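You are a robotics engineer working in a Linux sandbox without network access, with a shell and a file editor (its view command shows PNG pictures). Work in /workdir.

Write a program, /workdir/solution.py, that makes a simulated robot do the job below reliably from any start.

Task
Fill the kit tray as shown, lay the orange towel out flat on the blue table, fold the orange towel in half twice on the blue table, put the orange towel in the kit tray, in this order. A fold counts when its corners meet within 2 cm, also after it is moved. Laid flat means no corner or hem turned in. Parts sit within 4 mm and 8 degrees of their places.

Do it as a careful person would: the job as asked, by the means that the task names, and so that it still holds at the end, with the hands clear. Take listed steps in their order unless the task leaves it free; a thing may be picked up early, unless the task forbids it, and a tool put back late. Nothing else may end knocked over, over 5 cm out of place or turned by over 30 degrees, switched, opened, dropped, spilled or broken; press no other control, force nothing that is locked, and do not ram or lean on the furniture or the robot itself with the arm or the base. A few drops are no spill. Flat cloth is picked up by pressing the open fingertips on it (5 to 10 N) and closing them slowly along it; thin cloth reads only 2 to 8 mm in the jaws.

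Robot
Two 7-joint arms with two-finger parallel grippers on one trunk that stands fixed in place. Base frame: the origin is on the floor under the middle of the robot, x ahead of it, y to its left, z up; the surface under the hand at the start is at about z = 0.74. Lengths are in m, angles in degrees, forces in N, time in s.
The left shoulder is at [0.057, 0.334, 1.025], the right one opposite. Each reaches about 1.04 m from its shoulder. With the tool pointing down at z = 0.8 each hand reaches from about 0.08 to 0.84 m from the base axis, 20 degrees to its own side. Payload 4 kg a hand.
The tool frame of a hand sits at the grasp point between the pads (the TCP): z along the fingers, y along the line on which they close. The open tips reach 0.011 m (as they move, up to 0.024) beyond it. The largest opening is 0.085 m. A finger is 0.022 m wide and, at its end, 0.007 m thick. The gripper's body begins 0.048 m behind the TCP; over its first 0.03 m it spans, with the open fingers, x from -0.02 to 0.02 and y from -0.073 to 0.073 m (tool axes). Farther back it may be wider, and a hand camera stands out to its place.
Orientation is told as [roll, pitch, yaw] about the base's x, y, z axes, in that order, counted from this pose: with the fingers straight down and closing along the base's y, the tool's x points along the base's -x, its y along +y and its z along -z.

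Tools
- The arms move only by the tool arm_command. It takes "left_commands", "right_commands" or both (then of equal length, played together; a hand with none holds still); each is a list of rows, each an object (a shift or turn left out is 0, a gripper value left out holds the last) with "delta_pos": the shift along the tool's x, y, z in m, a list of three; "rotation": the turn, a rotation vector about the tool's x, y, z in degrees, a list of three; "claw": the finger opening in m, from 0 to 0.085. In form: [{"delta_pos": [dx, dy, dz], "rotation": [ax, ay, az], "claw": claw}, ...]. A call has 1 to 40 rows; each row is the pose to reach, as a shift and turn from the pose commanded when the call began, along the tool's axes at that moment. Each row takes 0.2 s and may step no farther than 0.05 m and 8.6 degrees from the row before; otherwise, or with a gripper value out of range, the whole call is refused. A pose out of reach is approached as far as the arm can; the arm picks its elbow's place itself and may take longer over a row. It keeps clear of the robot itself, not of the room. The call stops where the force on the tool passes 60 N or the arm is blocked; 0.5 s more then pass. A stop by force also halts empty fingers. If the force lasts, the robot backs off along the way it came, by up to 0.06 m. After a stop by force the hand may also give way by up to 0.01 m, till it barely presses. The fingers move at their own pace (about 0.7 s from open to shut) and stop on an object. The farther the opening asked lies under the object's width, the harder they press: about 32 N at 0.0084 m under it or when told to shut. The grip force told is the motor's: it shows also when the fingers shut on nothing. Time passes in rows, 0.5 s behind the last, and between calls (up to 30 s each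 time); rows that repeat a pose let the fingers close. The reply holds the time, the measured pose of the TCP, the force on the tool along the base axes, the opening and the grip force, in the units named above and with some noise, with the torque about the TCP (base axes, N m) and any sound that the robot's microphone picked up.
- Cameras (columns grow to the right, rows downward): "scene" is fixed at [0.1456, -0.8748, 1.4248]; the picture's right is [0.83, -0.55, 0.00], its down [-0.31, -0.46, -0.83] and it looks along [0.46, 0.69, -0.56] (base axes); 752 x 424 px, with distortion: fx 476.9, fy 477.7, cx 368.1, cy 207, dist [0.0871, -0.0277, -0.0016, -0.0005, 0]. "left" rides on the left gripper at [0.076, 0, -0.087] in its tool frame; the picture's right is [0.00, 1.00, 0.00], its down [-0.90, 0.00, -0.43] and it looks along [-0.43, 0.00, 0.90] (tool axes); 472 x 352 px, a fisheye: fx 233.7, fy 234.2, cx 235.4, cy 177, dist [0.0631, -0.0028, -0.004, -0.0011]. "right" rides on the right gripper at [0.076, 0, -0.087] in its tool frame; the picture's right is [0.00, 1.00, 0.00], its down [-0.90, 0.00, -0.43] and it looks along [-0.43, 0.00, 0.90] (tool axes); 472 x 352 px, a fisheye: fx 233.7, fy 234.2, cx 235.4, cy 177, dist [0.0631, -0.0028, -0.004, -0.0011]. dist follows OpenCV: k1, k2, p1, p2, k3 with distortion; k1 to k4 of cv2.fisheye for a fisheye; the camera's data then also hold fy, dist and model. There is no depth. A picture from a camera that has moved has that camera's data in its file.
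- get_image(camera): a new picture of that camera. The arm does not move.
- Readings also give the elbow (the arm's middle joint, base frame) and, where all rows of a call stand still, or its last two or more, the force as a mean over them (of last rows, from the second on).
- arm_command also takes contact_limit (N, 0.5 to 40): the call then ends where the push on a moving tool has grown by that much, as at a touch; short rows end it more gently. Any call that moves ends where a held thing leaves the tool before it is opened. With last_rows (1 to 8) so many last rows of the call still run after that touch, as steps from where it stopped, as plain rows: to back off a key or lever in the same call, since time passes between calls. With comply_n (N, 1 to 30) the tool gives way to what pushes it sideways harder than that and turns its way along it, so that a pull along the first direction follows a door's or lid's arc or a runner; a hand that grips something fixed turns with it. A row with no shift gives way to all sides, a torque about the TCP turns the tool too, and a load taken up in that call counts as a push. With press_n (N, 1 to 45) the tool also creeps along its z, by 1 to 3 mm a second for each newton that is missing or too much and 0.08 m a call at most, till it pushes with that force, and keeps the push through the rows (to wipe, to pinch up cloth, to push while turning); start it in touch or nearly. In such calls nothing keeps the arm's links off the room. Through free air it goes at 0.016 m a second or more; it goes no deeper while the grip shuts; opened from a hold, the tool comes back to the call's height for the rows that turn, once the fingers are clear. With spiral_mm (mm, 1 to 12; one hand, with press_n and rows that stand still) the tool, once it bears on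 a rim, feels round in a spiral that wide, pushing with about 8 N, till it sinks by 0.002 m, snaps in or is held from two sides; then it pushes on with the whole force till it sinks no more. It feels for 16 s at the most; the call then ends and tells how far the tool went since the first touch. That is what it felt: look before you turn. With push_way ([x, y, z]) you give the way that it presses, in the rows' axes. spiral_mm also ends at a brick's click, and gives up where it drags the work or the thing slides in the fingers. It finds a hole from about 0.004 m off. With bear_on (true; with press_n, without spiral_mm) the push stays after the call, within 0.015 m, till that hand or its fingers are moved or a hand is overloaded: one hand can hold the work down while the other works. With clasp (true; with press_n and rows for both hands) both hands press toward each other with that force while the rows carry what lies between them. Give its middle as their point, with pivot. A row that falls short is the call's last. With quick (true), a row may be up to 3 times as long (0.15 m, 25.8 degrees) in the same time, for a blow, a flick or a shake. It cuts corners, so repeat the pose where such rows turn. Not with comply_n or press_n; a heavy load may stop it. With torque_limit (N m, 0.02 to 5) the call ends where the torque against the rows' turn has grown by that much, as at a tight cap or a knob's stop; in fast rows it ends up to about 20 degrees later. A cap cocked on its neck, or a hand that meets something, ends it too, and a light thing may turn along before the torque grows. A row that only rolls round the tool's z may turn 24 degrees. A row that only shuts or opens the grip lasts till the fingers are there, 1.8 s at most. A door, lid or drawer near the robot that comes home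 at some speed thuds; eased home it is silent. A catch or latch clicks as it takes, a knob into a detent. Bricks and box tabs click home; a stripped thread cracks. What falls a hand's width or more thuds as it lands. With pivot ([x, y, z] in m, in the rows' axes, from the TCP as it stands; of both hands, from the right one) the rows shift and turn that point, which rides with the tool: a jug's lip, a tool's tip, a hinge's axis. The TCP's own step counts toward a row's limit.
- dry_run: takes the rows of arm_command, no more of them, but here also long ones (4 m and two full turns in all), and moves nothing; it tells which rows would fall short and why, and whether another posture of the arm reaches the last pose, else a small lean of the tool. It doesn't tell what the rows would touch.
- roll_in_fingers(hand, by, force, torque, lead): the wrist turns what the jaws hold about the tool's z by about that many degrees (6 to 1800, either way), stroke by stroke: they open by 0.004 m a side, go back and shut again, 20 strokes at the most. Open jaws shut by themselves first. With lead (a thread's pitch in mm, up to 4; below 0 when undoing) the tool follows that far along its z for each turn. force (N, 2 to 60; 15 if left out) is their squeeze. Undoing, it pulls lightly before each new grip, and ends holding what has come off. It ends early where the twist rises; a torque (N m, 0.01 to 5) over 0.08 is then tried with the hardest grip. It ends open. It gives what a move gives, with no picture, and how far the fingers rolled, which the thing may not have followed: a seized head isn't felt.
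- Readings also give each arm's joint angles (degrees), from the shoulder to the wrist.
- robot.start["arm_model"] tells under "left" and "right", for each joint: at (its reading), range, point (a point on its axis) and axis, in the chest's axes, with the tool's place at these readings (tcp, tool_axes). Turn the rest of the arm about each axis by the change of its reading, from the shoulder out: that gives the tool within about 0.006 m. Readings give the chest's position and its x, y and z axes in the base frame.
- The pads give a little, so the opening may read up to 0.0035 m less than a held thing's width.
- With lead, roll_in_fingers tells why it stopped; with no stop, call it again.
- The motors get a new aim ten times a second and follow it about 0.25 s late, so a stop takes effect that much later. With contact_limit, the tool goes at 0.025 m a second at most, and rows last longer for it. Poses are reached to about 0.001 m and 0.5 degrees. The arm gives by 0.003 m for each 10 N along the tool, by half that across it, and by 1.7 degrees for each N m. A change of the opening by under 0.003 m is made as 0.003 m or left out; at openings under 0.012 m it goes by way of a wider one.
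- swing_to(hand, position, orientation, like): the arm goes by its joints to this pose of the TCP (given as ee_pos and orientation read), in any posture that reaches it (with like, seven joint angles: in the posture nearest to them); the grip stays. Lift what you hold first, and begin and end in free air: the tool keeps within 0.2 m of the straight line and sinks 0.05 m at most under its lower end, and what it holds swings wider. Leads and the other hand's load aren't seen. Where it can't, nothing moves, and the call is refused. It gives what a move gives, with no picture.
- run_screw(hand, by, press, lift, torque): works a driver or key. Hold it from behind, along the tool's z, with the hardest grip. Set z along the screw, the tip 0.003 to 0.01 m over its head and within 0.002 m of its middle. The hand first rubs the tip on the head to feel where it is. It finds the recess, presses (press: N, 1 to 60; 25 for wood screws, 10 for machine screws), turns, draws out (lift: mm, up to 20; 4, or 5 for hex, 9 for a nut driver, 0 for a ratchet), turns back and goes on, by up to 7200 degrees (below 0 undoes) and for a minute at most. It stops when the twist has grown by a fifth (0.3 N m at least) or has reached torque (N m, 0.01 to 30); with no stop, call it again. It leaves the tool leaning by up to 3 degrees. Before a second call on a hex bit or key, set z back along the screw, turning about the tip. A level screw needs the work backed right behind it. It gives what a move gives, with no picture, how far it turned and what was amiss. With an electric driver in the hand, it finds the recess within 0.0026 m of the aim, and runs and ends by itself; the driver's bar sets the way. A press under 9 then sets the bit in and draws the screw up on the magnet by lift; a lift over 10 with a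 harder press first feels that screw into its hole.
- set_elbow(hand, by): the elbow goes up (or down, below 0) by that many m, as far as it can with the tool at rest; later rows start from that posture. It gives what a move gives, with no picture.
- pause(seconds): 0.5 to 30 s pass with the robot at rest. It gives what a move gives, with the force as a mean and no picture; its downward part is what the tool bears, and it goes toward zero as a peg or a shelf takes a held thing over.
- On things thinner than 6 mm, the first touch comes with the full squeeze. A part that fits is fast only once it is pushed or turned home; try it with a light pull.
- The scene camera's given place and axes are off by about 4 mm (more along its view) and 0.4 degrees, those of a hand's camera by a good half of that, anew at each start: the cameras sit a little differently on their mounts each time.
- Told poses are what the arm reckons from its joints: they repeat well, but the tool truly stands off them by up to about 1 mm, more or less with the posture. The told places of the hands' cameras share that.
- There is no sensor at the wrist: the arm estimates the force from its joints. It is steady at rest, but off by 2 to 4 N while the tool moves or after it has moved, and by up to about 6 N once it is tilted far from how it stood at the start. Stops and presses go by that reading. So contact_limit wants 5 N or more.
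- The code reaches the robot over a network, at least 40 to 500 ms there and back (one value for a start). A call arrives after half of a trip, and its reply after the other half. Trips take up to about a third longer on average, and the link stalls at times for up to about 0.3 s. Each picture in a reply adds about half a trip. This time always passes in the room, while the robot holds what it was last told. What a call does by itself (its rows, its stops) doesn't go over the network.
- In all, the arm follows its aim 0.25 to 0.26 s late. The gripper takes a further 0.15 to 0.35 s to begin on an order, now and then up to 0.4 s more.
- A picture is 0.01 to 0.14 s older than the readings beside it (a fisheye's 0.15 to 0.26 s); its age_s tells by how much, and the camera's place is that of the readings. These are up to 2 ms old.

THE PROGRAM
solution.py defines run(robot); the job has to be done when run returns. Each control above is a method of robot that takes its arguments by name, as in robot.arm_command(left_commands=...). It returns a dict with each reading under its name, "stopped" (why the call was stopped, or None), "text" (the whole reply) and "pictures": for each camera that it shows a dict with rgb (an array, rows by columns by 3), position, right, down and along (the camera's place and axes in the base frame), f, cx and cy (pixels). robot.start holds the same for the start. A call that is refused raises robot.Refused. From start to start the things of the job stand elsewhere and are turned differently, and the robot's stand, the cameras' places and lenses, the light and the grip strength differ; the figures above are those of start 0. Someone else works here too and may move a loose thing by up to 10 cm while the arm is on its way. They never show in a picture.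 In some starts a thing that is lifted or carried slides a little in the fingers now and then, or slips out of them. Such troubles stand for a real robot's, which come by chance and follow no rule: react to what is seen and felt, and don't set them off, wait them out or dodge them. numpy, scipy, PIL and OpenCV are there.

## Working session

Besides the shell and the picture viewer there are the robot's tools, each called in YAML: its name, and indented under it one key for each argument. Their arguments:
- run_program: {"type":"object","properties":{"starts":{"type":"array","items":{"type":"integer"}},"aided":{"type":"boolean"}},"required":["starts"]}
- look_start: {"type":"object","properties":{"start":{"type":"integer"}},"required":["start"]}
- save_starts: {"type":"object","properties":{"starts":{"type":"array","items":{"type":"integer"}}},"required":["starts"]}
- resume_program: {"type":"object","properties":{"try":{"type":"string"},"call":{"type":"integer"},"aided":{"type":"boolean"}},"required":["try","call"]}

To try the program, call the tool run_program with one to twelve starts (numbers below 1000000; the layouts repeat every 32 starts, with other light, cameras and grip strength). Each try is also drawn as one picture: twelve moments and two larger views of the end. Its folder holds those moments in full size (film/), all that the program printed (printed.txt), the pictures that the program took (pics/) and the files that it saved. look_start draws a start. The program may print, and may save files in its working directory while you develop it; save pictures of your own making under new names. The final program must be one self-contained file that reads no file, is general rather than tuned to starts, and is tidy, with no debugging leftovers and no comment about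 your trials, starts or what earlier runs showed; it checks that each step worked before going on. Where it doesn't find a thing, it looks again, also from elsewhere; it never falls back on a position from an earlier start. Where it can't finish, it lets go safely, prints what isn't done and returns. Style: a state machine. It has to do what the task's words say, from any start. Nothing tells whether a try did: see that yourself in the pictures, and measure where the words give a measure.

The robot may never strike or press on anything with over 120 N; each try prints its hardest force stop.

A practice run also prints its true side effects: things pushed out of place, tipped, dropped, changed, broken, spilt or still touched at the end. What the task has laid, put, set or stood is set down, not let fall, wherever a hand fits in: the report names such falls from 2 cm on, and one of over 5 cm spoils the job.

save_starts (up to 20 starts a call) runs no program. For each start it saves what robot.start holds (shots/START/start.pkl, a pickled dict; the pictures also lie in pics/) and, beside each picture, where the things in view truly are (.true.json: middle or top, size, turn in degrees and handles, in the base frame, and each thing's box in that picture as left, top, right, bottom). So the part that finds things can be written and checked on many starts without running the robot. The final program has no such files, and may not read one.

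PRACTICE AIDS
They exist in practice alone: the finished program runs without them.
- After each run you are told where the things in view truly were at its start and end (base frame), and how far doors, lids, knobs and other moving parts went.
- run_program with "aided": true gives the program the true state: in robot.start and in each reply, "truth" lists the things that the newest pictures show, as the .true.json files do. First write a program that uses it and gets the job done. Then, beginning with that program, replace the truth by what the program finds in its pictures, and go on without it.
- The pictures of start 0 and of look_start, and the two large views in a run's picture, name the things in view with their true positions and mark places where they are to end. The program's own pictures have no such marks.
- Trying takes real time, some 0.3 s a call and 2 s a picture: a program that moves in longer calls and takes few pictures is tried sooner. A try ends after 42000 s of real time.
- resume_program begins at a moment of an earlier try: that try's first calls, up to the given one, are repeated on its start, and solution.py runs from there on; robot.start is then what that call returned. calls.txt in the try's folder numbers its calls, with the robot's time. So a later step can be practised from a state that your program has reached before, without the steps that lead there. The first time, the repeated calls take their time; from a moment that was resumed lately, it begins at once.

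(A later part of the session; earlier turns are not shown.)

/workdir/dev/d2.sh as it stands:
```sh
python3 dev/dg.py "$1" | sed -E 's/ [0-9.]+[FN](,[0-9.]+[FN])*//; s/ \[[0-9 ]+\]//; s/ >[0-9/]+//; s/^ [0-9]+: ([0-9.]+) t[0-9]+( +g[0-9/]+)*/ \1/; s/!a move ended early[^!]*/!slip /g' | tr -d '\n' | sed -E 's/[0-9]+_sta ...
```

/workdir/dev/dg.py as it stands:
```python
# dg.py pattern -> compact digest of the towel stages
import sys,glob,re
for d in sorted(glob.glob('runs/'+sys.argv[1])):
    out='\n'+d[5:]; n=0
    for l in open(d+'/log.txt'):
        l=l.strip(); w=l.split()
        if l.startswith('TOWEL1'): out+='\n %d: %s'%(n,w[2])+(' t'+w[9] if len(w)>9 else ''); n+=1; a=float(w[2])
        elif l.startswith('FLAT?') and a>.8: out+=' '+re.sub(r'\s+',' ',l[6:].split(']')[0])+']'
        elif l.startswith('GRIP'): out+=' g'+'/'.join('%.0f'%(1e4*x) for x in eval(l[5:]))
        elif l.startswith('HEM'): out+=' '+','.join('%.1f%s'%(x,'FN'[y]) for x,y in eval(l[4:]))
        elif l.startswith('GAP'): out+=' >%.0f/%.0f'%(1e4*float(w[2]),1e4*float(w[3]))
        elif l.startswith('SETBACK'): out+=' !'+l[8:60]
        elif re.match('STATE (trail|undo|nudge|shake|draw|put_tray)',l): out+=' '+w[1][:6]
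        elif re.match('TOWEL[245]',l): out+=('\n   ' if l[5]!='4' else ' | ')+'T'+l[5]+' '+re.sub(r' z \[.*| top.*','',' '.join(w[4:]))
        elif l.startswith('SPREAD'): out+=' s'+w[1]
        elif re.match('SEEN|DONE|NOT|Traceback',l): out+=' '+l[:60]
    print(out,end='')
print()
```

run_program:
  starts: [255,256,257,259,260,261,262,263,264,265,266,268]
  aided: true

```text
start 255: the program ran to its end; ended at 671 s after 305 calls; force stops 0; side effects: none; picture: runs/106_start255/film.png
truly, at the start (base frame, m): gloss bottle middle [0.482, 0.274, 0.798], turned -113.0 degrees; rain repellent bottle middle [0.544, 0.25, 0.783], turned -94.0 degrees; scent vial middle [0.67, 0.206, 0.773], turned 12.0 degrees; wax pot middle [0.44, 0.11, 0.764], turned -68.0 degrees; applicator block middle [0.566, 0.393, 0.766], turned 18.0 degrees; orange towel middle [0.643, -0.006, 0.76], its own corners [[0.689, 0.038, 0.743], [0.708, -0.099, 0.745], [0.626, -0.136, 0.757], [0.574, 0.157, 0.743]], 35% lying open; blue table top [0.744, -0.16, 0.74], turned -90.0 degrees; kit tray top [0.545, -0.495, 0.744], turned -90.0 degrees
truly, at the end (base frame, m): gloss bottle middle [0.703, -0.399, 0.806], turned -172.0 degrees; rain repellent bottle middle [0.703, -0.446, 0.791], turned -50.0 degrees; scent vial middle [0.703, -0.489, 0.781], turned -136.0 degrees; wax pot middle [0.702, -0.539, 0.772], turned -174.0 degrees; applicator block middle [0.702, -0.596, 0.774], turned -90.0 degrees; orange towel middle [0.544, -0.075, 0.751], its own corners [[0.63, -0.141, 0.762], [0.633, -0.151, 0.743], [0.631, -0.153, 0.748], [0.63, -0.155, 0.754]], 27% lying open; blue table top [0.744, -0.16, 0.74], turned -90.0 degrees; kit tray top [0.545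, -0.495, 0.744], turned -90.0 degrees; kit tray middle [0.58, -0.496, 0.756], turned -90.0 degrees; folded t-shirt middle [0.615, 0.828, 0.769], turned -89.0 degrees; folded t-shirt middle [0.611, 0.818, 0.749], turned -91.0 degrees; leaflet middle [0.961, -0.453, 0.873], turned -87.0 degrees

start 256: the program ran to its end; ended at 807 s after 342 calls; force stops 0; side effects: none; picture: runs/106_start256/film.png
truly, at the start (base frame, m): gloss bottle middle [0.771, 0.319, 0.798], turned 16.0 degrees; rain repellent bottle middle [0.522, 0.451, 0.783], turned 104.0 degrees; scent vial middle [0.456, -0.041, 0.773], turned 102.0 degrees; wax pot middle [0.582, 0.357, 0.764], turned 113.0 degrees; applicator block middle [0.687, 0.208, 0.766], turned -104.0 degrees; orange towel middle [0.661, 0.061, 0.76], its own corners [[0.711, 0.133, 0.743], [0.746, -0.009, 0.748], [0.653, -0.071, 0.743], [0.568, 0.214, 0.743]], 36% lying open; blue table top [0.744, -0.11, 0.74], turned -90.0 degrees; kit tray top [0.545, -0.445, 0.744], turned -90.0 degrees
truly, at the end (base frame, m): gloss bottle middle [0.702, -0.349, 0.806], turned -58.0 degrees; rain repellent bottle middle [0.702, -0.398, 0.791], turned -80.0 degrees; scent vial middle [0.702, -0.439, 0.781], turned -13.0 degrees; wax pot middle [0.702, -0.49, 0.772], turned -82.0 degrees; applicator block middle [0.701, -0.547, 0.774], turned 90.0 degrees; orange towel middle [0.532, -0.068, 0.751], its own corners [[0.619, -0.131, 0.761], [0.618, -0.147, 0.743], [0.617, -0.147, 0.749], [0.62, -0.143, 0.76]], 27% lying open; blue table top [0.744, -0.11, 0.74], turned -90.0 degrees; kit tray top [0.545, -0.446, 0.744], turned -90.0 degrees; kit tray middle [0.58, -0.446, 0.756], turned -90.0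 degrees; leaflet middle [0.888, -0.408, 0.873], turned -94.0 degrees; folded t-shirt middle [0.615, 0.878, 0.769], turned -89.0 degrees; folded t-shirt middle [0.611, 0.868, 0.749], turned -91.0 degrees
Setback in carry_part: a move ended early (stopped in row 29 (right hand): the held thing left the tool; the commanded pose is now the measured one)

start 257: the program ran to its end; ended at 596 s after 287 calls; force stops 0; side effects: none; picture: runs/106_start257/film.png
truly, at the start (base frame, m): gloss bottle middle [0.679, 0.176, 0.798], turned -85.0 degrees; rain repellent bottle middle [0.47, 0.203, 0.783], turned 141.0 degrees; scent vial middle [0.654, 0.234, 0.773], turned 0.0 degrees; wax pot middle [0.427, 0.044, 0.764], turned -146.0 degrees; applicator block middle [0.468, 0.277, 0.766], turned 45.0 degrees; orange towel middle [0.589, 0.009, 0.759], its own corners [[0.638, 0.081, 0.744], [0.676, -0.061, 0.744], [0.561, -0.133, 0.752], [0.501, 0.169, 0.743]], 37% lying open; blue table top [0.744, -0.16, 0.74], turned -90.0 degrees; kit tray top [0.545, -0.495, 0.744], turned -90.0 degrees; kit tray middle [0.58, -0.495, 0.756], turned -90.0 degrees
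truly, at the end (base frame, m): gloss bottle middle [0.702, -0.402, 0.806], turned -145.0 degrees; rain repellent bottle middle [0.701, -0.45, 0.791], turned 5.0 degrees; scent vial middle [0.7, -0.491, 0.781], turned -158.0 degrees; wax pot middle [0.701, -0.543, 0.772], turned 139.0 degrees; applicator block middle [0.7, -0.598, 0.774], turned -90.0 degrees; orange towel middle [0.528, -0.092, 0.751], its own corners [[0.613, -0.16, 0.761], [0.616, -0.168, 0.743], [0.613, -0.171, 0.748], [0.612, -0.173, 0.754]], 27% lying open; blue table top [0.744, -0.16, 0.74], turned -90.0 degrees; kit tray top [0.544, -0.497, 0.744], turned -90.0 degrees; kit tray middle [0.579, -0.497, 0.756], turned -90.0 degrees; leaflet middle [0.917, -0.493, 0.873], turned -86.0 degrees; folded t-shirt middle [0.615, 0.828, 0.769], turned -89.0 degrees; folded t-shirt middle [0.611, 0.818, 0.749], turned -91.0 degrees

start 259: the program ran to its end; ended at 663 s after 301 calls; force stops 0; side effects: none; picture: runs/106_start259/film.png
truly, at the start (base frame, m): gloss bottle middle [0.448, 0.126, 0.798], turned 71.0 degrees; rain repellent bottle middle [0.419, 0.006, 0.783], turned 79.0 degrees; scent vial middle [0.717, 0.179, 0.773], turned -67.0 degrees; wax pot middle [0.499, 0.312, 0.764], turned 93.0 degrees; applicator block middle [0.456, 0.218, 0.766], turned -31.0 degrees; orange towel middle [0.59, 0.073, 0.76], its own corners [[0.64, 0.145, 0.743], [0.676, 0.006, 0.746], [0.58, -0.06, 0.743], [0.502, 0.189, 0.743]], 35% lying open; blue table top [0.744, -0.11, 0.74], turned -90.0 degrees; kit tray top [0.545, -0.445, 0.744], turned -90.0 degrees; kit tray middle [0.58, -0.445, 0.756], turned -90.0 degrees
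truly, at the end (base frame, m): gloss bottle middle [0.703, -0.35, 0.806], turned 27.0 degrees; rain repellent bottle middle [0.703, -0.399, 0.791], turned -57.0 degrees; scent vial middle [0.703, -0.439, 0.781], turned -21.0 degrees; wax pot middle [0.702, -0.49, 0.772], turned -22.0 degrees; applicator block middle [0.702, -0.547, 0.774], turned -90.0 degrees; orange towel middle [0.523, -0.074, 0.752], its own corners [[0.605, -0.144, 0.76], [0.606, -0.154, 0.743], [0.605, -0.16, 0.748], [0.608, -0.154, 0.753]], 28% lying open; blue table top [0.744, -0.11, 0.74], turned -90.0 degrees; kit tray top [0.545, -0.447, 0.744], turned -90.0 degrees; kit tray middle [0.58, -0.447, 0.756], turned -90.0 degrees; folded t-shirt middle [0.615, 0.878, 0.769], turned -89.0 degrees; folded t-shirt middle [0.611, 0.868, 0.749], turned -91.0 degrees; leaflet middle [0.962, -0.389, 0.873], turned -86.0 degrees
Setback in insert_part: the wax pot does not go into its pocket

start 260: the program ran to its end; ended at 766 s after 360 calls; force stops 0; side effects: none; picture: runs/106_start260/film.png
truly, at the start (base frame, m): gloss bottle middle [0.597, 0.397, 0.798], turned 3.0 degrees; rain repellent bottle middle [0.498, 0.238, 0.783], turned 148.0 degrees; scent vial middle [0.601, 0.303, 0.773], turned 68.0 degrees; wax pot middle [0.727, 0.473, 0.764], turned 43.0 degrees; applicator block middle [0.527, 0.39, 0.766], turned 10.0 degrees; orange towel middle [0.73, 0.123, 0.76], its own corners [[0.767, 0.205, 0.743], [0.826, 0.071, 0.745], [0.745, -0.007, 0.743], [0.608, 0.215, 0.743]], 34% lying open; blue table top [0.794, -0.06, 0.74], turned -90.0 degrees; kit tray top [0.595, -0.395, 0.744], turned -90.0 degrees; kit tray middle [0.63, -0.395, 0.756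], turned -90.0 degrees
truly, at the end (base frame, m): gloss bottle middle [0.754, -0.297, 0.806], turned -63.0 degrees; rain repellent bottle middle [0.754, -0.344, 0.791], turned 178.0 degrees; scent vial middle [0.754, -0.384, 0.781], turned 82.0 degrees; wax pot middle [0.754, -0.436, 0.772], turned -99.0 degrees; applicator block middle [0.755, -0.494, 0.774], turned -90.0 degrees; orange towel middle [0.588, -0.046, 0.752], its own corners [[0.674, -0.112, 0.761], [0.671, -0.127, 0.743], [0.669, -0.131, 0.748], [0.674, -0.124, 0.751]], 27% lying open; blue table top [0.794, -0.06, 0.74], turned -90.0 degrees; kit tray top [0.596, -0.394, 0.744], turned -90.0 degrees; kit tray middle [0.631, -0.394, 0.756], turned -90.0 degrees; leaflet middle [0.938, -0.45, 0.873], turned -92.0 degrees; folded t-shirt middle [0.665, 0.928, 0.769], turned -89.0 degrees; folded t-shirt middle [0.661, 0.918, 0.749], turned -91.0 degrees

start 261: the program ran to its end; ended at 726 s after 341 calls; force stops 0; side effects: none; picture: runs/106_start261/film.png
truly, at the start (base frame, m): gloss bottle middle [0.48, 0.34, 0.798], turned 25.0 degrees; rain repellent bottle middle [0.743, 0.313, 0.783], turned 75.0 degrees; scent vial middle [0.49, 0.25, 0.773], turned -20.0 degrees; wax pot middle [0.689, 0.423, 0.764], turned -15.0 degrees; applicator block middle [0.74, 0.513, 0.766], turned 105.0 degrees; orange towel middle [0.692, 0.166, 0.76], its own corners [[0.737, 0.238, 0.743], [0.777, 0.097, 0.747], [0.676, 0.033, 0.743], [0.599, 0.279, 0.743]], 35% lying open; blue table top [0.794, -0.01, 0.74], turned -90.0 degrees; kit tray top [0.595, -0.345, 0.744], turned -90.0 degrees; kit tray middle [0.63, -0.345, 0.756], turned -90.0 degrees
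truly, at the end (base frame, m): gloss bottle middle [0.752, -0.25, 0.806], turned -34.0 degrees; rain repellent bottle middle [0.751, -0.298, 0.791], turned 72.0 degrees; scent vial middle [0.751, -0.338, 0.781], turned -4.0 degrees; wax pot middle [0.752, -0.39, 0.772], turned -155.0 degrees; applicator block middle [0.752, -0.446, 0.774], turned -90.0 degrees; orange towel middle [0.589, -0.018, 0.752], its own corners [[0.671, -0.091, 0.764], [0.673, -0.099, 0.743], [0.67, -0.099, 0.749], [0.67, -0.098, 0.76]], 27% lying open; blue table top [0.794, -0.01, 0.74], turned -90.0 degrees; kit tray top [0.594, -0.346, 0.744], turned -90.0 degrees; kit tray middle [0.629, -0.346, 0.756], turned -90.0 degrees; leaflet middle [0.988, -0.376, 0.873], turned -93.0 degrees; folded t-shirt middle [0.665, 0.978, 0.769], turned -89.0 degrees; folded t-shirt middle [0.661, 0.968, 0.749], turned -91.0 degrees

start 262: the program ran to its end; ended at 628 s after 302 calls; force stops 0; side effects: none; picture: runs/106_start262/film.png
truly, at the start (base frame, m): gloss bottle middle [0.622, 0.216, 0.798], turned -87.0 degrees; rain repellent bottle middle [0.456, 0.188, 0.783], turned 15.0 degrees; scent vial middle [0.698, 0.316, 0.773], turned -123.0 degrees; wax pot middle [0.479, 0.0, 0.764], turned -100.0 degrees; applicator block middle [0.493, 0.34, 0.766], turned -6.0 degrees; orange towel middle [0.682, -0.016, 0.759], its own corners [[0.718, 0.059, 0.743], [0.77, -0.082, 0.743], [0.681, -0.147, 0.743], [0.583, 0.133, 0.743]], 36% lying open; blue table top [0.794, -0.16, 0.74], turned -90.0 degrees; kit tray top [0.595, -0.495, 0.744], turned -90.0 degrees
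truly, at the end (base frame, m): gloss bottle middle [0.754, -0.399, 0.806], turned -132.0 degrees; rain repellent bottle middle [0.753, -0.446, 0.791], turned 14.0 degrees; scent vial middle [0.753, -0.487, 0.781], turned 89.0 degrees; wax pot middle [0.752, -0.539, 0.772], turned 154.0 degrees; applicator block middle [0.753, -0.594, 0.774], turned -90.0 degrees; orange towel middle [0.587, -0.079, 0.751], its own corners [[0.673, -0.146, 0.76], [0.672, -0.158, 0.743], [0.671, -0.158, 0.748], [0.672, -0.158, 0.754]], 27% lying open; blue table top [0.794, -0.16, 0.74], turned -90.0 degrees; kit tray top [0.596, -0.495, 0.744], turned -90.0 degrees; kit tray middle [0.631, -0.495, 0.756], turned -90.0 degrees; leaflet middle [0.965, -0.527, 0.873], turned -91.0 degrees; folded t-shirt middle [0.665, 0.828, 0.769], turned -89.0 degrees; folded t-shirt middle [0.661, 0.818, 0.749], turned -91.0 degrees

start 263: the program ran to its end; ended at 641 s after 304 calls; force stops 0; side effects: none; picture: runs/106_start263/film.png
truly, at the start (base frame, m): gloss bottle middle [0.492, 0.543, 0.798], turned 161.0 degrees; rain repellent bottle middle [0.408, 0.286, 0.783], turned -151.0 degrees; scent vial middle [0.593, 0.424, 0.773], turned -108.0 degrees; wax pot middle [0.502, 0.434, 0.764], turned -179.0 degrees; applicator block middle [0.453, 0.138, 0.766], turned -88.0 degrees; orange towel middle [0.667, 0.198, 0.76], its own corners [[0.713, 0.27, 0.743], [0.752, 0.132, 0.746], [0.66, 0.066, 0.743], [0.574, 0.352, 0.743]], 36% lying open; blue table top [0.744, -0.01, 0.74], turned -90.0 degrees; kit tray top [0.545, -0.345, 0.744], turned -90.0 degrees; kit tray middle [0.58, -0.345, 0.756], turned -90.0 degrees
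truly, at the end (base frame, m): gloss bottle middle [0.702, -0.248, 0.806], turned 87.0 degrees; rain repellent bottle middle [0.702, -0.295, 0.791], turned -121.0 degrees; scent vial middle [0.702, -0.338, 0.781], turned 80.0 degrees; wax pot middle [0.702, -0.389, 0.772], turned 40.0 degrees; applicator block middle [0.702, -0.445, 0.774], turned 90.0 degrees; orange towel middle [0.54, 0.022, 0.752], its own corners [[0.627, -0.043, 0.761], [0.625, -0.058, 0.743], [0.625, -0.057, 0.749], [0.626, -0.054, 0.754]], 27% lying open; blue table top [0.744, -0.01, 0.74], turned -90.0 degrees; kit tray top [0.545, -0.345, 0.744], turned -90.0 degrees; kit tray middle [0.58, -0.345, 0.756], turned -90.0 degrees; leaflet middle [0.909, -0.284, 0.873], turned -98.0 degrees; folded t-shirt middle [0.615, 0.978, 0.769], turned -89.0 degrees; folded t-shirt middle [0.611, 0.968, 0.749], turned -91.0 degrees

start 264: the program ran to its end; ended at 1332 s after 591 calls; force stops 0; side effects: none; picture: runs/106_start264/film.png
truly, at the start (base frame, m): gloss bottle middle [0.502, 0.279, 0.798], turned 49.0 degrees; rain repellent bottle middle [0.43, 0.351, 0.783], turned 128.0 degrees; scent vial middle [0.435, -0.001, 0.773], turned -130.0 degrees; wax pot middle [0.428, 0.185, 0.764], turned 45.0 degrees; applicator block middle [0.713, 0.226, 0.766], turned -174.0 degrees; orange towel middle [0.647, 0.055, 0.76], its own corners [[0.697, 0.145, 0.745], [0.744, 0.004, 0.743], [0.683, -0.071, 0.743], [0.518, 0.176, 0.743]], 35% lying open; blue table top [0.744, -0.11, 0.74], turned -90.0 degrees; kit tray top [0.545, -0.445, 0.744], turned -90.0 degrees; kit tray middle [0.58, -0.445, 0.756], turned -90.0 degrees
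truly, at the end (base frame, m): gloss bottle middle [0.703, -0.349, 0.806], turned -11.0 degrees; rain repellent bottle middle [0.702, -0.396, 0.791], turned 163.0 degrees; scent vial middle [0.702, -0.439, 0.781], turned 95.0 degrees; wax pot middle [0.702, -0.489, 0.772], turned -72.0 degrees; applicator block middle [0.702, -0.547, 0.774], turned 90.0 degrees; orange towel middle [0.53, -0.096, 0.752], its own corners [[0.609, -0.181, 0.748], [0.614, -0.173, 0.752], [0.61, -0.163, 0.764], [0.609, -0.18, 0.743]], 27% lying open; blue table top [0.744, -0.11, 0.74], turned -90.0 degrees; kit tray top [0.545, -0.446, 0.744], turned -90.0 degrees; kit tray middle [0.58, -0.446, 0.756], turned -90.0 degrees; leaflet middle [0.929, -0.386, 0.873], turned -108.0 degrees

start 265: the program ran to its end; ended at 623 s after 292 calls; force stops 0; side effects: none; picture: runs/106_start265/film.png
truly, at the start (base frame, m): gloss bottle middle [0.555, 0.437, 0.798], turned -23.0 degrees; rain repellent bottle middle [0.452, 0.219, 0.783], turned -95.0 degrees; scent vial middle [0.448, 0.324, 0.773], turned 136.0 degrees; wax pot middle [0.416, 0.029, 0.764], turned 95.0 degrees; applicator block middle [0.647, 0.226, 0.766], turned -175.0 degrees; orange towel middle [0.628, 0.052, 0.76], its own corners [[0.67, 0.138, 0.744], [0.726, 0.0, 0.744], [0.638, -0.09, 0.758], [0.52, 0.183, 0.743]], 35% lying open; blue table top [0.744, -0.11, 0.74], turned -90.0 degrees; kit tray top [0.545, -0.445, 0.744], turned -90.0 degrees; kit tray middle [0.58, -0.445, 0.756], turned -90.0 degrees
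truly, at the end (base frame, m): gloss bottle middle [0.703, -0.349, 0.806], turned -111.0 degrees; rain repellent bottle middle [0.702, -0.397, 0.791], turned 115.0 degrees; scent vial middle [0.702, -0.436, 0.781], turned 151.0 degrees; wax pot middle [0.703, -0.489, 0.772], turned -10.0 degrees; applicator block middle [0.703, -0.545, 0.774], turned 90.0 degrees; orange towel middle [0.528, -0.048, 0.752], its own corners [[0.616, -0.105, 0.761], [0.619, -0.123, 0.743], [0.618, -0.122, 0.749], [0.619, -0.12, 0.754]], 27% lying open; blue table top [0.744, -0.11, 0.74], turned -90.0 degrees; kit tray top [0.545, -0.445, 0.744], turned -90.0 degrees; kit tray middle [0.58, -0.445, 0.756], turned -90.0 degrees; leaflet middle [0.944, -0.473, 0.873], turned -106.0 degrees

start 266: the program ran to its end; ended at 766 s after 320 calls; force stops 0; side effects: none; picture: runs/106_start266/film.png
truly, at the start (base frame, m): gloss bottle middle [0.575, 0.289, 0.798], turned 34.0 degrees; rain repellent bottle middle [0.742, 0.259, 0.783], turned -32.0 degrees; scent vial middle [0.631, 0.483, 0.773], turned -137.0 degrees; wax pot middle [0.436, 0.161, 0.764], turned -6.0 degrees; applicator block middle [0.596, 0.36, 0.766], turned -67.0 degrees; orange towel middle [0.673, 0.144, 0.76], its own corners [[0.721, 0.217, 0.744], [0.757, 0.077, 0.747], [0.675, 0.015, 0.743], [0.569, 0.265, 0.743]], 34% lying open; blue table top [0.744, -0.06, 0.74], turned -90.0 degrees; kit tray top [0.545, -0.395, 0.744], turned -90.0 degrees; kit tray middle [0.58, -0.395, 0.756], turned -90.0 degrees
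truly, at the end (base frame, m): gloss bottle middle [0.702, -0.299, 0.806], turned -12.0 degrees; rain repellent bottle middle [0.702, -0.348, 0.791], turned 169.0 degrees; scent vial middle [0.701, -0.388, 0.781], turned 55.0 degrees; wax pot middle [0.702, -0.441, 0.772], turned -111.0 degrees; applicator block middle [0.703, -0.496, 0.774], turned 90.0 degrees; orange towel middle [0.538, -0.059, 0.752], its own corners [[0.621, -0.134, 0.759], [0.621, -0.14, 0.743], [0.616, -0.144, 0.751], [0.622, -0.137, 0.752]], 27% lying open; blue table top [0.744, -0.06, 0.74], turned -90.0 degrees; kit tray top [0.545, -0.396, 0.744], turned -90.0 degrees; kit tray middle [0.58, -0.396, 0.756], turned -90.0 degrees; leaflet middle [0.928, -0.426, 0.873], turned -73.0 degrees; folded t-shirt middle [0.615, 0.928, 0.769], turned -89.0 degrees; folded t-shirt middle [0.611, 0.918, 0.749], turned -91.0 degrees

start 268: the program ran to its end; ended at 758 s after 334 calls; force stops 0; side effects: none; picture: runs/106_start268/film.png
truly, at the start (base frame, m): gloss bottle middle [0.583, 0.283, 0.798], turned 81.0 degrees; rain repellent bottle middle [0.732, 0.223, 0.783], turned 79.0 degrees; scent vial middle [0.554, 0.095, 0.773], turned -8.0 degrees; wax pot middle [0.506, 0.17, 0.764], turned 90.0 degrees; applicator block middle [0.761, 0.288, 0.766], turned 90.0 degrees; orange towel middle [0.767, 0.047, 0.76], its own corners [[0.814, 0.124, 0.744], [0.853, -0.023, 0.745], [0.767, -0.088, 0.758], [0.677, 0.193, 0.743]], 35% lying open; blue table top [0.844, -0.11, 0.74], turned -90.0 degrees; kit tray top [0.645, -0.445, 0.744], turned -90.0 degrees; kit tray middle [0.68, -0.445, 0.756], turned -90.0 degrees
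truly, at the end (base frame, m): gloss bottle middle [0.803, -0.347, 0.806], turned 35.0 degrees; rain repellent bottle middle [0.803, -0.395, 0.791], turned 117.0 degrees; scent vial middle [0.803, -0.437, 0.781], turned -9.0 degrees; wax pot middle [0.803, -0.488, 0.772], turned -22.0 degrees; applicator block middle [0.803, -0.544, 0.774], turned 90.0 degrees; orange towel middle [0.647, -0.069, 0.752], its own corners [[0.738, -0.13, 0.76], [0.735, -0.149, 0.743], [0.733, -0.148, 0.749], [0.735, -0.142, 0.753]], 27% lying open; blue table top [0.844, -0.11, 0.74], turned -90.0 degrees; kit tray top [0.646, -0.445, 0.744], turned -90.0 degrees; kit tray middle [0.681, -0.445, 0.756], turned -90.0 degrees; leaflet middle [1.054, -0.472, 0.873], turned -72.0 degrees; folded t-shirt middle [0.715, 0.878, 0.769], turned -89.0 degrees; folded t-shirt middle [0.711, 0.868, 0.749], turned -91.0 degrees
Setback in insert_part: the applicator block does not go into its pocket
```

```bash
cd /workdir && sh dev/d2.sh "106_*"
```

```text
255 !V1 0.34 0.96   T2 358 177 L (2 -16) R (-2 -2) s1.4 s13.0 g88 | T4 179 177 (-1 -14) (0 -12) (2 -10) MAX 14 s15.0 Traceback (most recent call last):
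256 !V0 !slip  0.35 0.96   T2 359 177 L (4 -10) R (-1 -1) s0.0 s9.1 g88 | T4 179 177 (0 -12) (-3 -16) (-2 -16) MAX 16 s15.0 Traceback (most recent call last):
257 !V1 0.36 0.97   T2 363 176 L (1 -15) R (-3 -3) s3.0 s14.0 g91 | T4 183 176 (-2 -13) (-0 -11) (3 -8) MAX 13 s13.0 Traceback (most recent call last):
259 !V1 !the wax pot does not go into its pocket 0.34 0.99   T2 363 177 L (4 -18) R (-1 -6) s0.0 s14.3 g109 | T4 181 181 (3 -10) (-0 -16) (1 -10) MAX 16 s16.0 Traceback (most recent call last):
260 !V0 0.33 0.95 0.98   T2 357 175 L (-2 -10) R (-1 -4) s1.0 s10.0 g115 | T4 180 177 (-0 -12) (-6 -19) (-4 -15) MAX 20 s18.0 Traceback (most recent call last):
261 !V1 0.34 0.93 0.98   T2 358 176 L (1 -16) R (-2 0) s1.0 s14.0 g81 | T4 177 182 (-1 -7) (-1 -8) (2 -8) MAX 8 s7.1 Traceback (most recent call last):
262 !V0 0.35 0.97   T2 361 175 L (-1 -14) R (-2 1) s1.4 s11.2 g84 | T4 180 180 (-2 -12) (-3 -12) (-2 -12) MAX 12 s13.0 Traceback (most recent call last):
263 !V1 0.35 0.97   T2 358 176 L (-1 -14) R (-1 1) s1.0 s11.0 g111 | T4 177 182 (-2 -11) (-3 -14) (-3 -15) MAX 15 s14.0 Traceback (most recent call last):
264 !V0 0.34 0.97   T2 360 178 L (3 -16) R (-3 -1) s2.2 s13.0 g109 | T4 181 181 (2 -10) (-2 -19) (1 -17) MAX 19 s20.0 shake_ g62 trail_ 0.42 0.50 0.50 trail_ 0.43 0.63 0.98   T2 357 176 L (4 -12) R (-2 -6) s1.0 s12.0 g133 | T4 178 182 (1 -11) (1 -15) (3 -10) MAX 15 s21.0 shake_ g82 trail_ 0.45 0.53 0.52 trail_ 0.79 0.98   T2 359 177 L (3 -13) R (-0 -1) s1.0 s11.2 g129 | T4 178 183 (4 -10) (-1 -18) (-1 -17) MAX 18 s19.0 Traceback (most recent call last):
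265 !V1 0.34 0.98   T2 360 177 L (3 -10) R (0 0) s0.0 s7.0 g100 | T4 180 177 (1 -15) (0 -17) (1 -18) MAX 18 s18.0 Traceback (most recent call last):
266 !V0 0.35 0.98   T2 362 175 L (2 -17) R (-6 -3) s4.0 s17.0 g80 | T4 179 185 (1 -3) (-5 -10) (-0 -6) MAX 11 s10.0 Traceback (most recent call last):
268 !V0 !the applicator block does not go into its pocket 0.34 0.97   T2 359 175 L (-3 -12) R (-2 0) s1.0 s10.0 g112 | T4 178 182 (-4 -12) (-7 -18) (-5 -19) MAX 19 s17.0 Traceback (most recent call last):
```

```bash
cd /workdir && cat src/e_towel.py
```

```text
# ---------------------------------------------------------------- seeing the towel

TOWEL_SIDE, LAYER = 0.35, 0.006
CELL = 0.001  # of the top views
FAR_RIGHT, FAR_LEFT = 2, 3  # among the corners of the towel's box


@dataclass(frozen=True)
class Corner:
    """A point of the towel's outline where two fairly straight edges meet."""
    index: int
    point: np.ndarray
    inward: float
    angle: float
    bluntness: float  # how far the cloth ends short of where the edges would meet
    waviness: float

    @property
    def doubt(self):
        """Small for a true corner that lies flat."""
        return abs(self.angle - 90) / 20 + self.bluntness / 0.008 + self.waviness / 0.002


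def redness(rgb):
    red, _, blue = cv2.split(rgb)
    return (red - blue) / (red + blue + 0.1)


def log_brightness(rgb):
    return np.log(rgb[..., :2] + 0.02).mean(2)


def shows_a_flap(view, grid, mask):
    """Whether a sharp step in brightness runs well inside the mask."""
    seen = ndimage.binary_fill_holes(mask) & (view.labels_at(grid) != UNSEEN)
    inside = ndimage.distance_transform_edt(ndimage.binary_erosion(seen)) > 0.031 / CELL
    steepness = ndimage.gaussian_gradient_magnitude(log_brightness(view.sample(view.rgb, grid)), 1.5)
    return (steepness[inside] > 0.033).sum() > 100


def corner_spread(view, corner, layers):
    """How far lower layers stand out from the top one at a corner of the folded towel, given as a frame."""
    patch = corner.point(*np.mgrid[-0.015:0.075:CELL, -0.015:0.075:CELL], TABLE_Z + layers * LAYER)
    rgb = view.sample(view.rgb, patch)
    light, top = log_brightness(rgb), [25, 25]

    def rise(axis, start, end):
        """The brightness gain along one axis, in a strip that far from the top layer's corner."""
        return np.gradient(light.take(top[1 - axis] + np.arange(start, end), 1 - axis).mean(1 - axis))[:60]

    for axis in (0, 1, 0):
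        steps = rise(axis, 4, 24)
        top[axis] = np.flatnonzero((steps == ndimage.maximum_filter1d(steps, 5)) & (steps > 0.018)).max(initial=2)
    for axis in (0, 1):
        top[axis] += rise(axis, 1, 5)[top[axis] - 2:top[axis] + 7].argmax() - 2
    cloth = np.argwhere(ndimage.binary_opening(redness(rgb) > 0.2)[:top[0] + 9, :top[1] + 9])
    return CELL * np.linalg.norm(top - cloth.min(0, initial=len(patch)))


class Towel:
    """The towel's outline on the table, counterclockwise in even steps."""
    STEP = 0.002

    def __init__(self, table, ahead, views, layers):
        self.ahead, z = ahead, TABLE_Z + layers * LAYER / 2
        grid = table.point(*np.mgrid[0.003:0.445:CELL, table.right_end + 0.03:table.left_end:CELL], z)
        red = [np.where(view.labels_at(grid) == UNSEEN, np.nan, view.sample(redness(view.rgb), grid)) for view in views]
        mask = largest_blob(ndimage.binary_opening(np.fmin.reduce(red) > 0.1, iterations=2))
        self.area = ndimage.binary_fill_holes(mask).sum() * CELL ** 2
        if self.area < 0.008:
            raise Setback("the towel is not in sight")
        self.is_smooth = not all(shows_a_flap(view, grid, mask) for view in views)
        contours, _ = cv2.findContours(np.uint8(mask), cv2.RETR_EXTERNAL, cv2.CHAIN_APPROX_NONE)
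        columns, rows = contours[0][:, 0].T
        line = ndimage.gaussian_filter1d(grid[rows, columns], 1.5, axis=0, mode="wrap")
        run = np.r_[0, np.cumsum(np.linalg.norm(np.diff(line, axis=0), axis=1))]
        self.outline = np.stack([np.interp(np.arange(0, run[-1], self.STEP), run, v) for v in line.T], 1)

    def stretch(self, index, start, end):
        """The outline between two distances from one of its points."""
        steps = np.linspace(start, end, round(abs(end - start) / self.STEP) + 1) / self.STEP
        return self.outline[(index + np.round(steps).astype(int)) % len(self.outline)]

    def index_near(self, point):
        return np.linalg.norm((self.outline - point)[:, :2], axis=1).argmin()

    def edge_near(self, point):
        return at_height(self.stretch(self.index_near(point), -0.012, 0.012).mean(0), TABLE_Z)

    def corner_near(self, point):
        return min((corner.point for corner in self.corners), key=lambda p: flat_distance(p, point), default=point)

    @cached_property
    def corners(self):
        before, after = (np.roll(self.outline, by, axis=0) - self.outline for by in (14, -14))
        bend = np.degrees(np.arctan2(np.cross(after, before)[:, 2], (after * before).sum(1))) % 360
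        sharpest = (bend == ndimage.minimum_filter1d(bend, 25, mode="wrap")) & (bend < 150)
        return [self._corner(index) for index in np.flatnonzero(sharpest)]

    def _corner(self, index):
        legs = [self.stretch(index, 0.012 * way, 0.056 * way) for way in (1, -1)]
        ways = [azimuth(leg[-8:].mean(0) - leg[:8].mean(0)) for leg in legs]
        normals = np.array([unit(ways[0] - 90), unit(ways[1] + 90)])
        angle = (ways[1] - ways[0]) % 360
        inward = ways[0] + angle / 2
        offsets = [leg @ normal for leg, normal in zip(legs, normals)]
        meeting = np.linalg.lstsq(normals, np.mean(offsets, axis=1), rcond=None)[0]
        tip = self.outline[index]
        bluntness = flat_distance(meeting, tip)
        point = meeting if bluntness < 0.008 else tip - 0.004 * unit(inward)
        return Corner(index, at_height(point, TABLE_Z), wrap(inward), angle, bluntness, np.std(offsets, axis=1).max())

    @cached_property
    def box(self):
        """The corners of the smallest rectangle round the towel: near left, near right, far right, far left."""
        rectangle = cv2.minAreaRect(np.float32(self.outline[:, :2]))
        points = np.array([at_height(p, TABLE_Z) for p in cv2.boxPoints(rectangle)])
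        return points[np.argsort([(azimuth(p - points.mean(0)) - self.ahead - 90) % 360 for p in points])]

    @property
    def size(self):
        """Along the table and across it."""
        return flat_distance(*self.box[:2]), flat_distance(*self.box[1:3])

    @cached_property
    def outermost(self):
        """The corners nearest to those of the box."""
        return [self._corner(self.index_near(point)) for point in self.box]

    @property
    def is_flat(self):
        tips = self.outline[[corner.index for corner in self.outermost]]
        sides, diagonals = (np.linalg.norm(tips - np.roll(tips, by, axis=0), axis=1) for by in (1, 2))
        log("FLAT?", np.int32(sides * 1e3), np.int32(diagonals[:2] * 1e3), np.round([c.doubt for c in self.outermost], 1))
        return (self.area > 0.95 * TOWEL_SIDE ** 2 and sides.min() > 0.94 * TOWEL_SIDE
                and diagonals.min() > 1.33 * TOWEL_SIDE and max(corner.doubt for corner in self.outermost) < 1.9)

    def is_rectangle(self, least, most):
        return (self.is_smooth and np.all(np.clip(self.size, least, most) == self.size)
                and self.area > 0.85 * np.prod(self.size))

    @property
    def is_folded_once(self):
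        return self.is_rectangle((0.335, 0.165), (0.375, 0.186))

    @property
    def is_folded_twice(self):
        return self.is_rectangle(0.165, 0.202)


# ---------------------------------------------------------------- planning the towel's moves

@dataclass(frozen=True)
class Bench(Frame):
    """The strip of the table on which the towel is laid and folded, with a hand on either side."""
    is_sideways: bool = False

    @classmethod
    def across(cls, table, tray):
        return cls(table.point(0.0, max(0.0, table.coordinates(tray.origin)[1] + 0.44)), table.ahead)

    @classmethod
    def for_both_arms(cls, table, tray):
        """Across the table; where the right arm is too short for that, along it toward the tray."""
        bench = cls.across(table, tray)
        if flat_distance(bench.point(table.FREE_DEPTH, -TOWEL_SIDE / 2), SHOULDER["right"]) < 1.0:
            return bench
        return cls(bench.point(0.23, 0.135), table.ahead - 90, is_sideways=True)

    def half_turn(self, hand, turn):
        """180 where a wrist can't well take that turn (the left hand's, mirrored for the right one) here,
        so that the fingers swap places; else 0."""
        pose = Pose(self.point(0.2, SIDE[hand] * TOWEL_SIDE / 2), self.ahead + SIDE[hand] * turn)
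        return 180 * (abs(wrist_turn(hand, pose)) > 130)

    def lane(self, hand):
        """The line along the table on which one hand alone can draw the towel out."""
        if self.is_sideways:
            return Frame(self.point(0.17, min(0.0, 0.1 * SIDE[hand])), self.ahead)
        return Frame(self.point(0.2, 0.03), self.ahead + 90 * SIDE[hand])


@dataclass(frozen=True)
class Pinch:
    """Fingers astride the towel's edge: one on the table beside it, the other on the cloth."""
    hand: str
    edge: np.ndarray
    inward: float
    head: float
    opening: float = 0.048
    gap: float = 0.008  # between the outer finger and the edge
    slope: float = 3.0  # of the line from the outer fingertip up to the inner one

    @classmethod
    def of_corner(cls, hand, corner, bench):
        """Along the corner's diagonal, or as nearly so as the arm's reach allows."""
        across = 90 * SIDE[hand] + bench.half_turn(hand, 45)
        choices = [cls(hand, corner.point, corner.inward + skew, wrap(corner.inward + skew + across))
                   for skew in (0, -10, 10, -20, 20)]
        return min(choices, key=lambda pinch: max(abs(pinch.pose.tilt), 30) if pinch.pose else 90)

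    @classmethod
    def of_middle(cls, hand, towel):
        middle = towel.outline.mean(0)
        head = azimuth(middle - SHOULDER[hand])
        return cls(hand, middle, head + 90, head, opening=0.04, gap=0.02, slope=0.0)

    @property
    def middle(self):
        return at_height(self.edge, TABLE_Z) + (self.opening / 2 - self.gap) * unit(self.inward)

    @cached_property
    def pose(self):
        """With the lowest edge of the fingertips on the table; None if it is out of reach."""
        roll = self.slope * np.sign(wrap(self.inward - self.head))
        for tilt in (0, 6, 12, -12, 18, 24, -24, 30, 36, 42, 48):
            rise = np.sin(np.radians([abs(tilt), self.slope])) @ [0.011, self.opening / 2 + 0.007]
            pose = Pose.of_tips(self.middle + rise * UP, self.head, tilt, roll, self.opening)
            if in_reach(self.hand, pose) and in_reach(self.hand, pose.shifted(0.1 * UP)):
                return pose
        return None

    def on_top(self):
        """Both fingers on the cloth, which takes up the top layer alone."""
        return replace(self, opening=0.04, gap=-0.018, slope=0.0)

    def is_possible(self, terrain):
        if not self.pose:
            return False
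        points = self.pose.p + hand_points(self.opening) @ self.pose.axes.T
        return terrain.overlap(points, 0.004) < 0.006


class Hem:
    """The towel's outline from one corner on to another."""

    def __init__(self, towel, first, second, bench):
        length = (second.index - first.index) % len(towel.outline) * towel.STEP
        self.span = flat_distance(first.point, second.point)
        self.doubt = (first.doubt + second.doubt + min(abs(length - TOWEL_SIDE + 0.005) / 0.02, 4)
                      + max(0.0, self.span - TOWEL_SIDE - 0.01) / 0.02)
        self.turn = wrap(azimuth(second.point - first.point) + 90 - bench.ahead)  # 0 for a straight near hem
        self.is_near = abs(self.turn) < 90
        self.last = second
        ends = (first, second) if self.is_near else (second, first)
        self.pinches = [Pinch.of_corner(*choice, bench) for choice in zip(HANDS, ends)]

    def is_handy(self, terrain):
        return abs(wrap(self.turn, 180)) < 50 and all(pinch.is_possible(terrain) for pinch in self.pinches)


def find_hems(towel, bench, sides):
    """What looks like whole hems, the likeliest first. sides tells which will do: True near ones, False far ones."""
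    hems = [Hem(towel, *ends, bench) for ends in itertools.permutations(towel.corners, 2)]
    hems = [hem for hem in hems if hem.is_near in sides and hem.doubt < 9 and hem.span > 0.22]
    log("HEM", sorted((round(float(h.doubt + 2 * (not h.is_near)), 1), bool(h.is_near)) for h in hems)[:3])
    return sorted(hems, key=lambda hem: hem.doubt + 2 * (abs(hem.turn) > 50))


def plan_single_pinch(towel, terrain):
    """A pinch of the clearest corner that a hand gets at, or else of the middle."""
    options = []
    for corner in sorted(towel.corners, key=lambda corner: corner.doubt):
        for hand in sorted(HANDS, key=lambda hand: flat_distance(corner.point, SHOULDER[hand])):
            bearing = azimuth(corner.point - SHOULDER[hand])
            options.append(Pinch(hand, corner.point, corner.inward, bearing + wrap(corner.inward + 90 - bearing, 180)))
    for pinch in options + [Pinch.of_middle(hand, towel) for hand in HANDS]:
        if pinch.is_possible(terrain):
            return pinch
    raise Setback("no hand gets at the towel")
```

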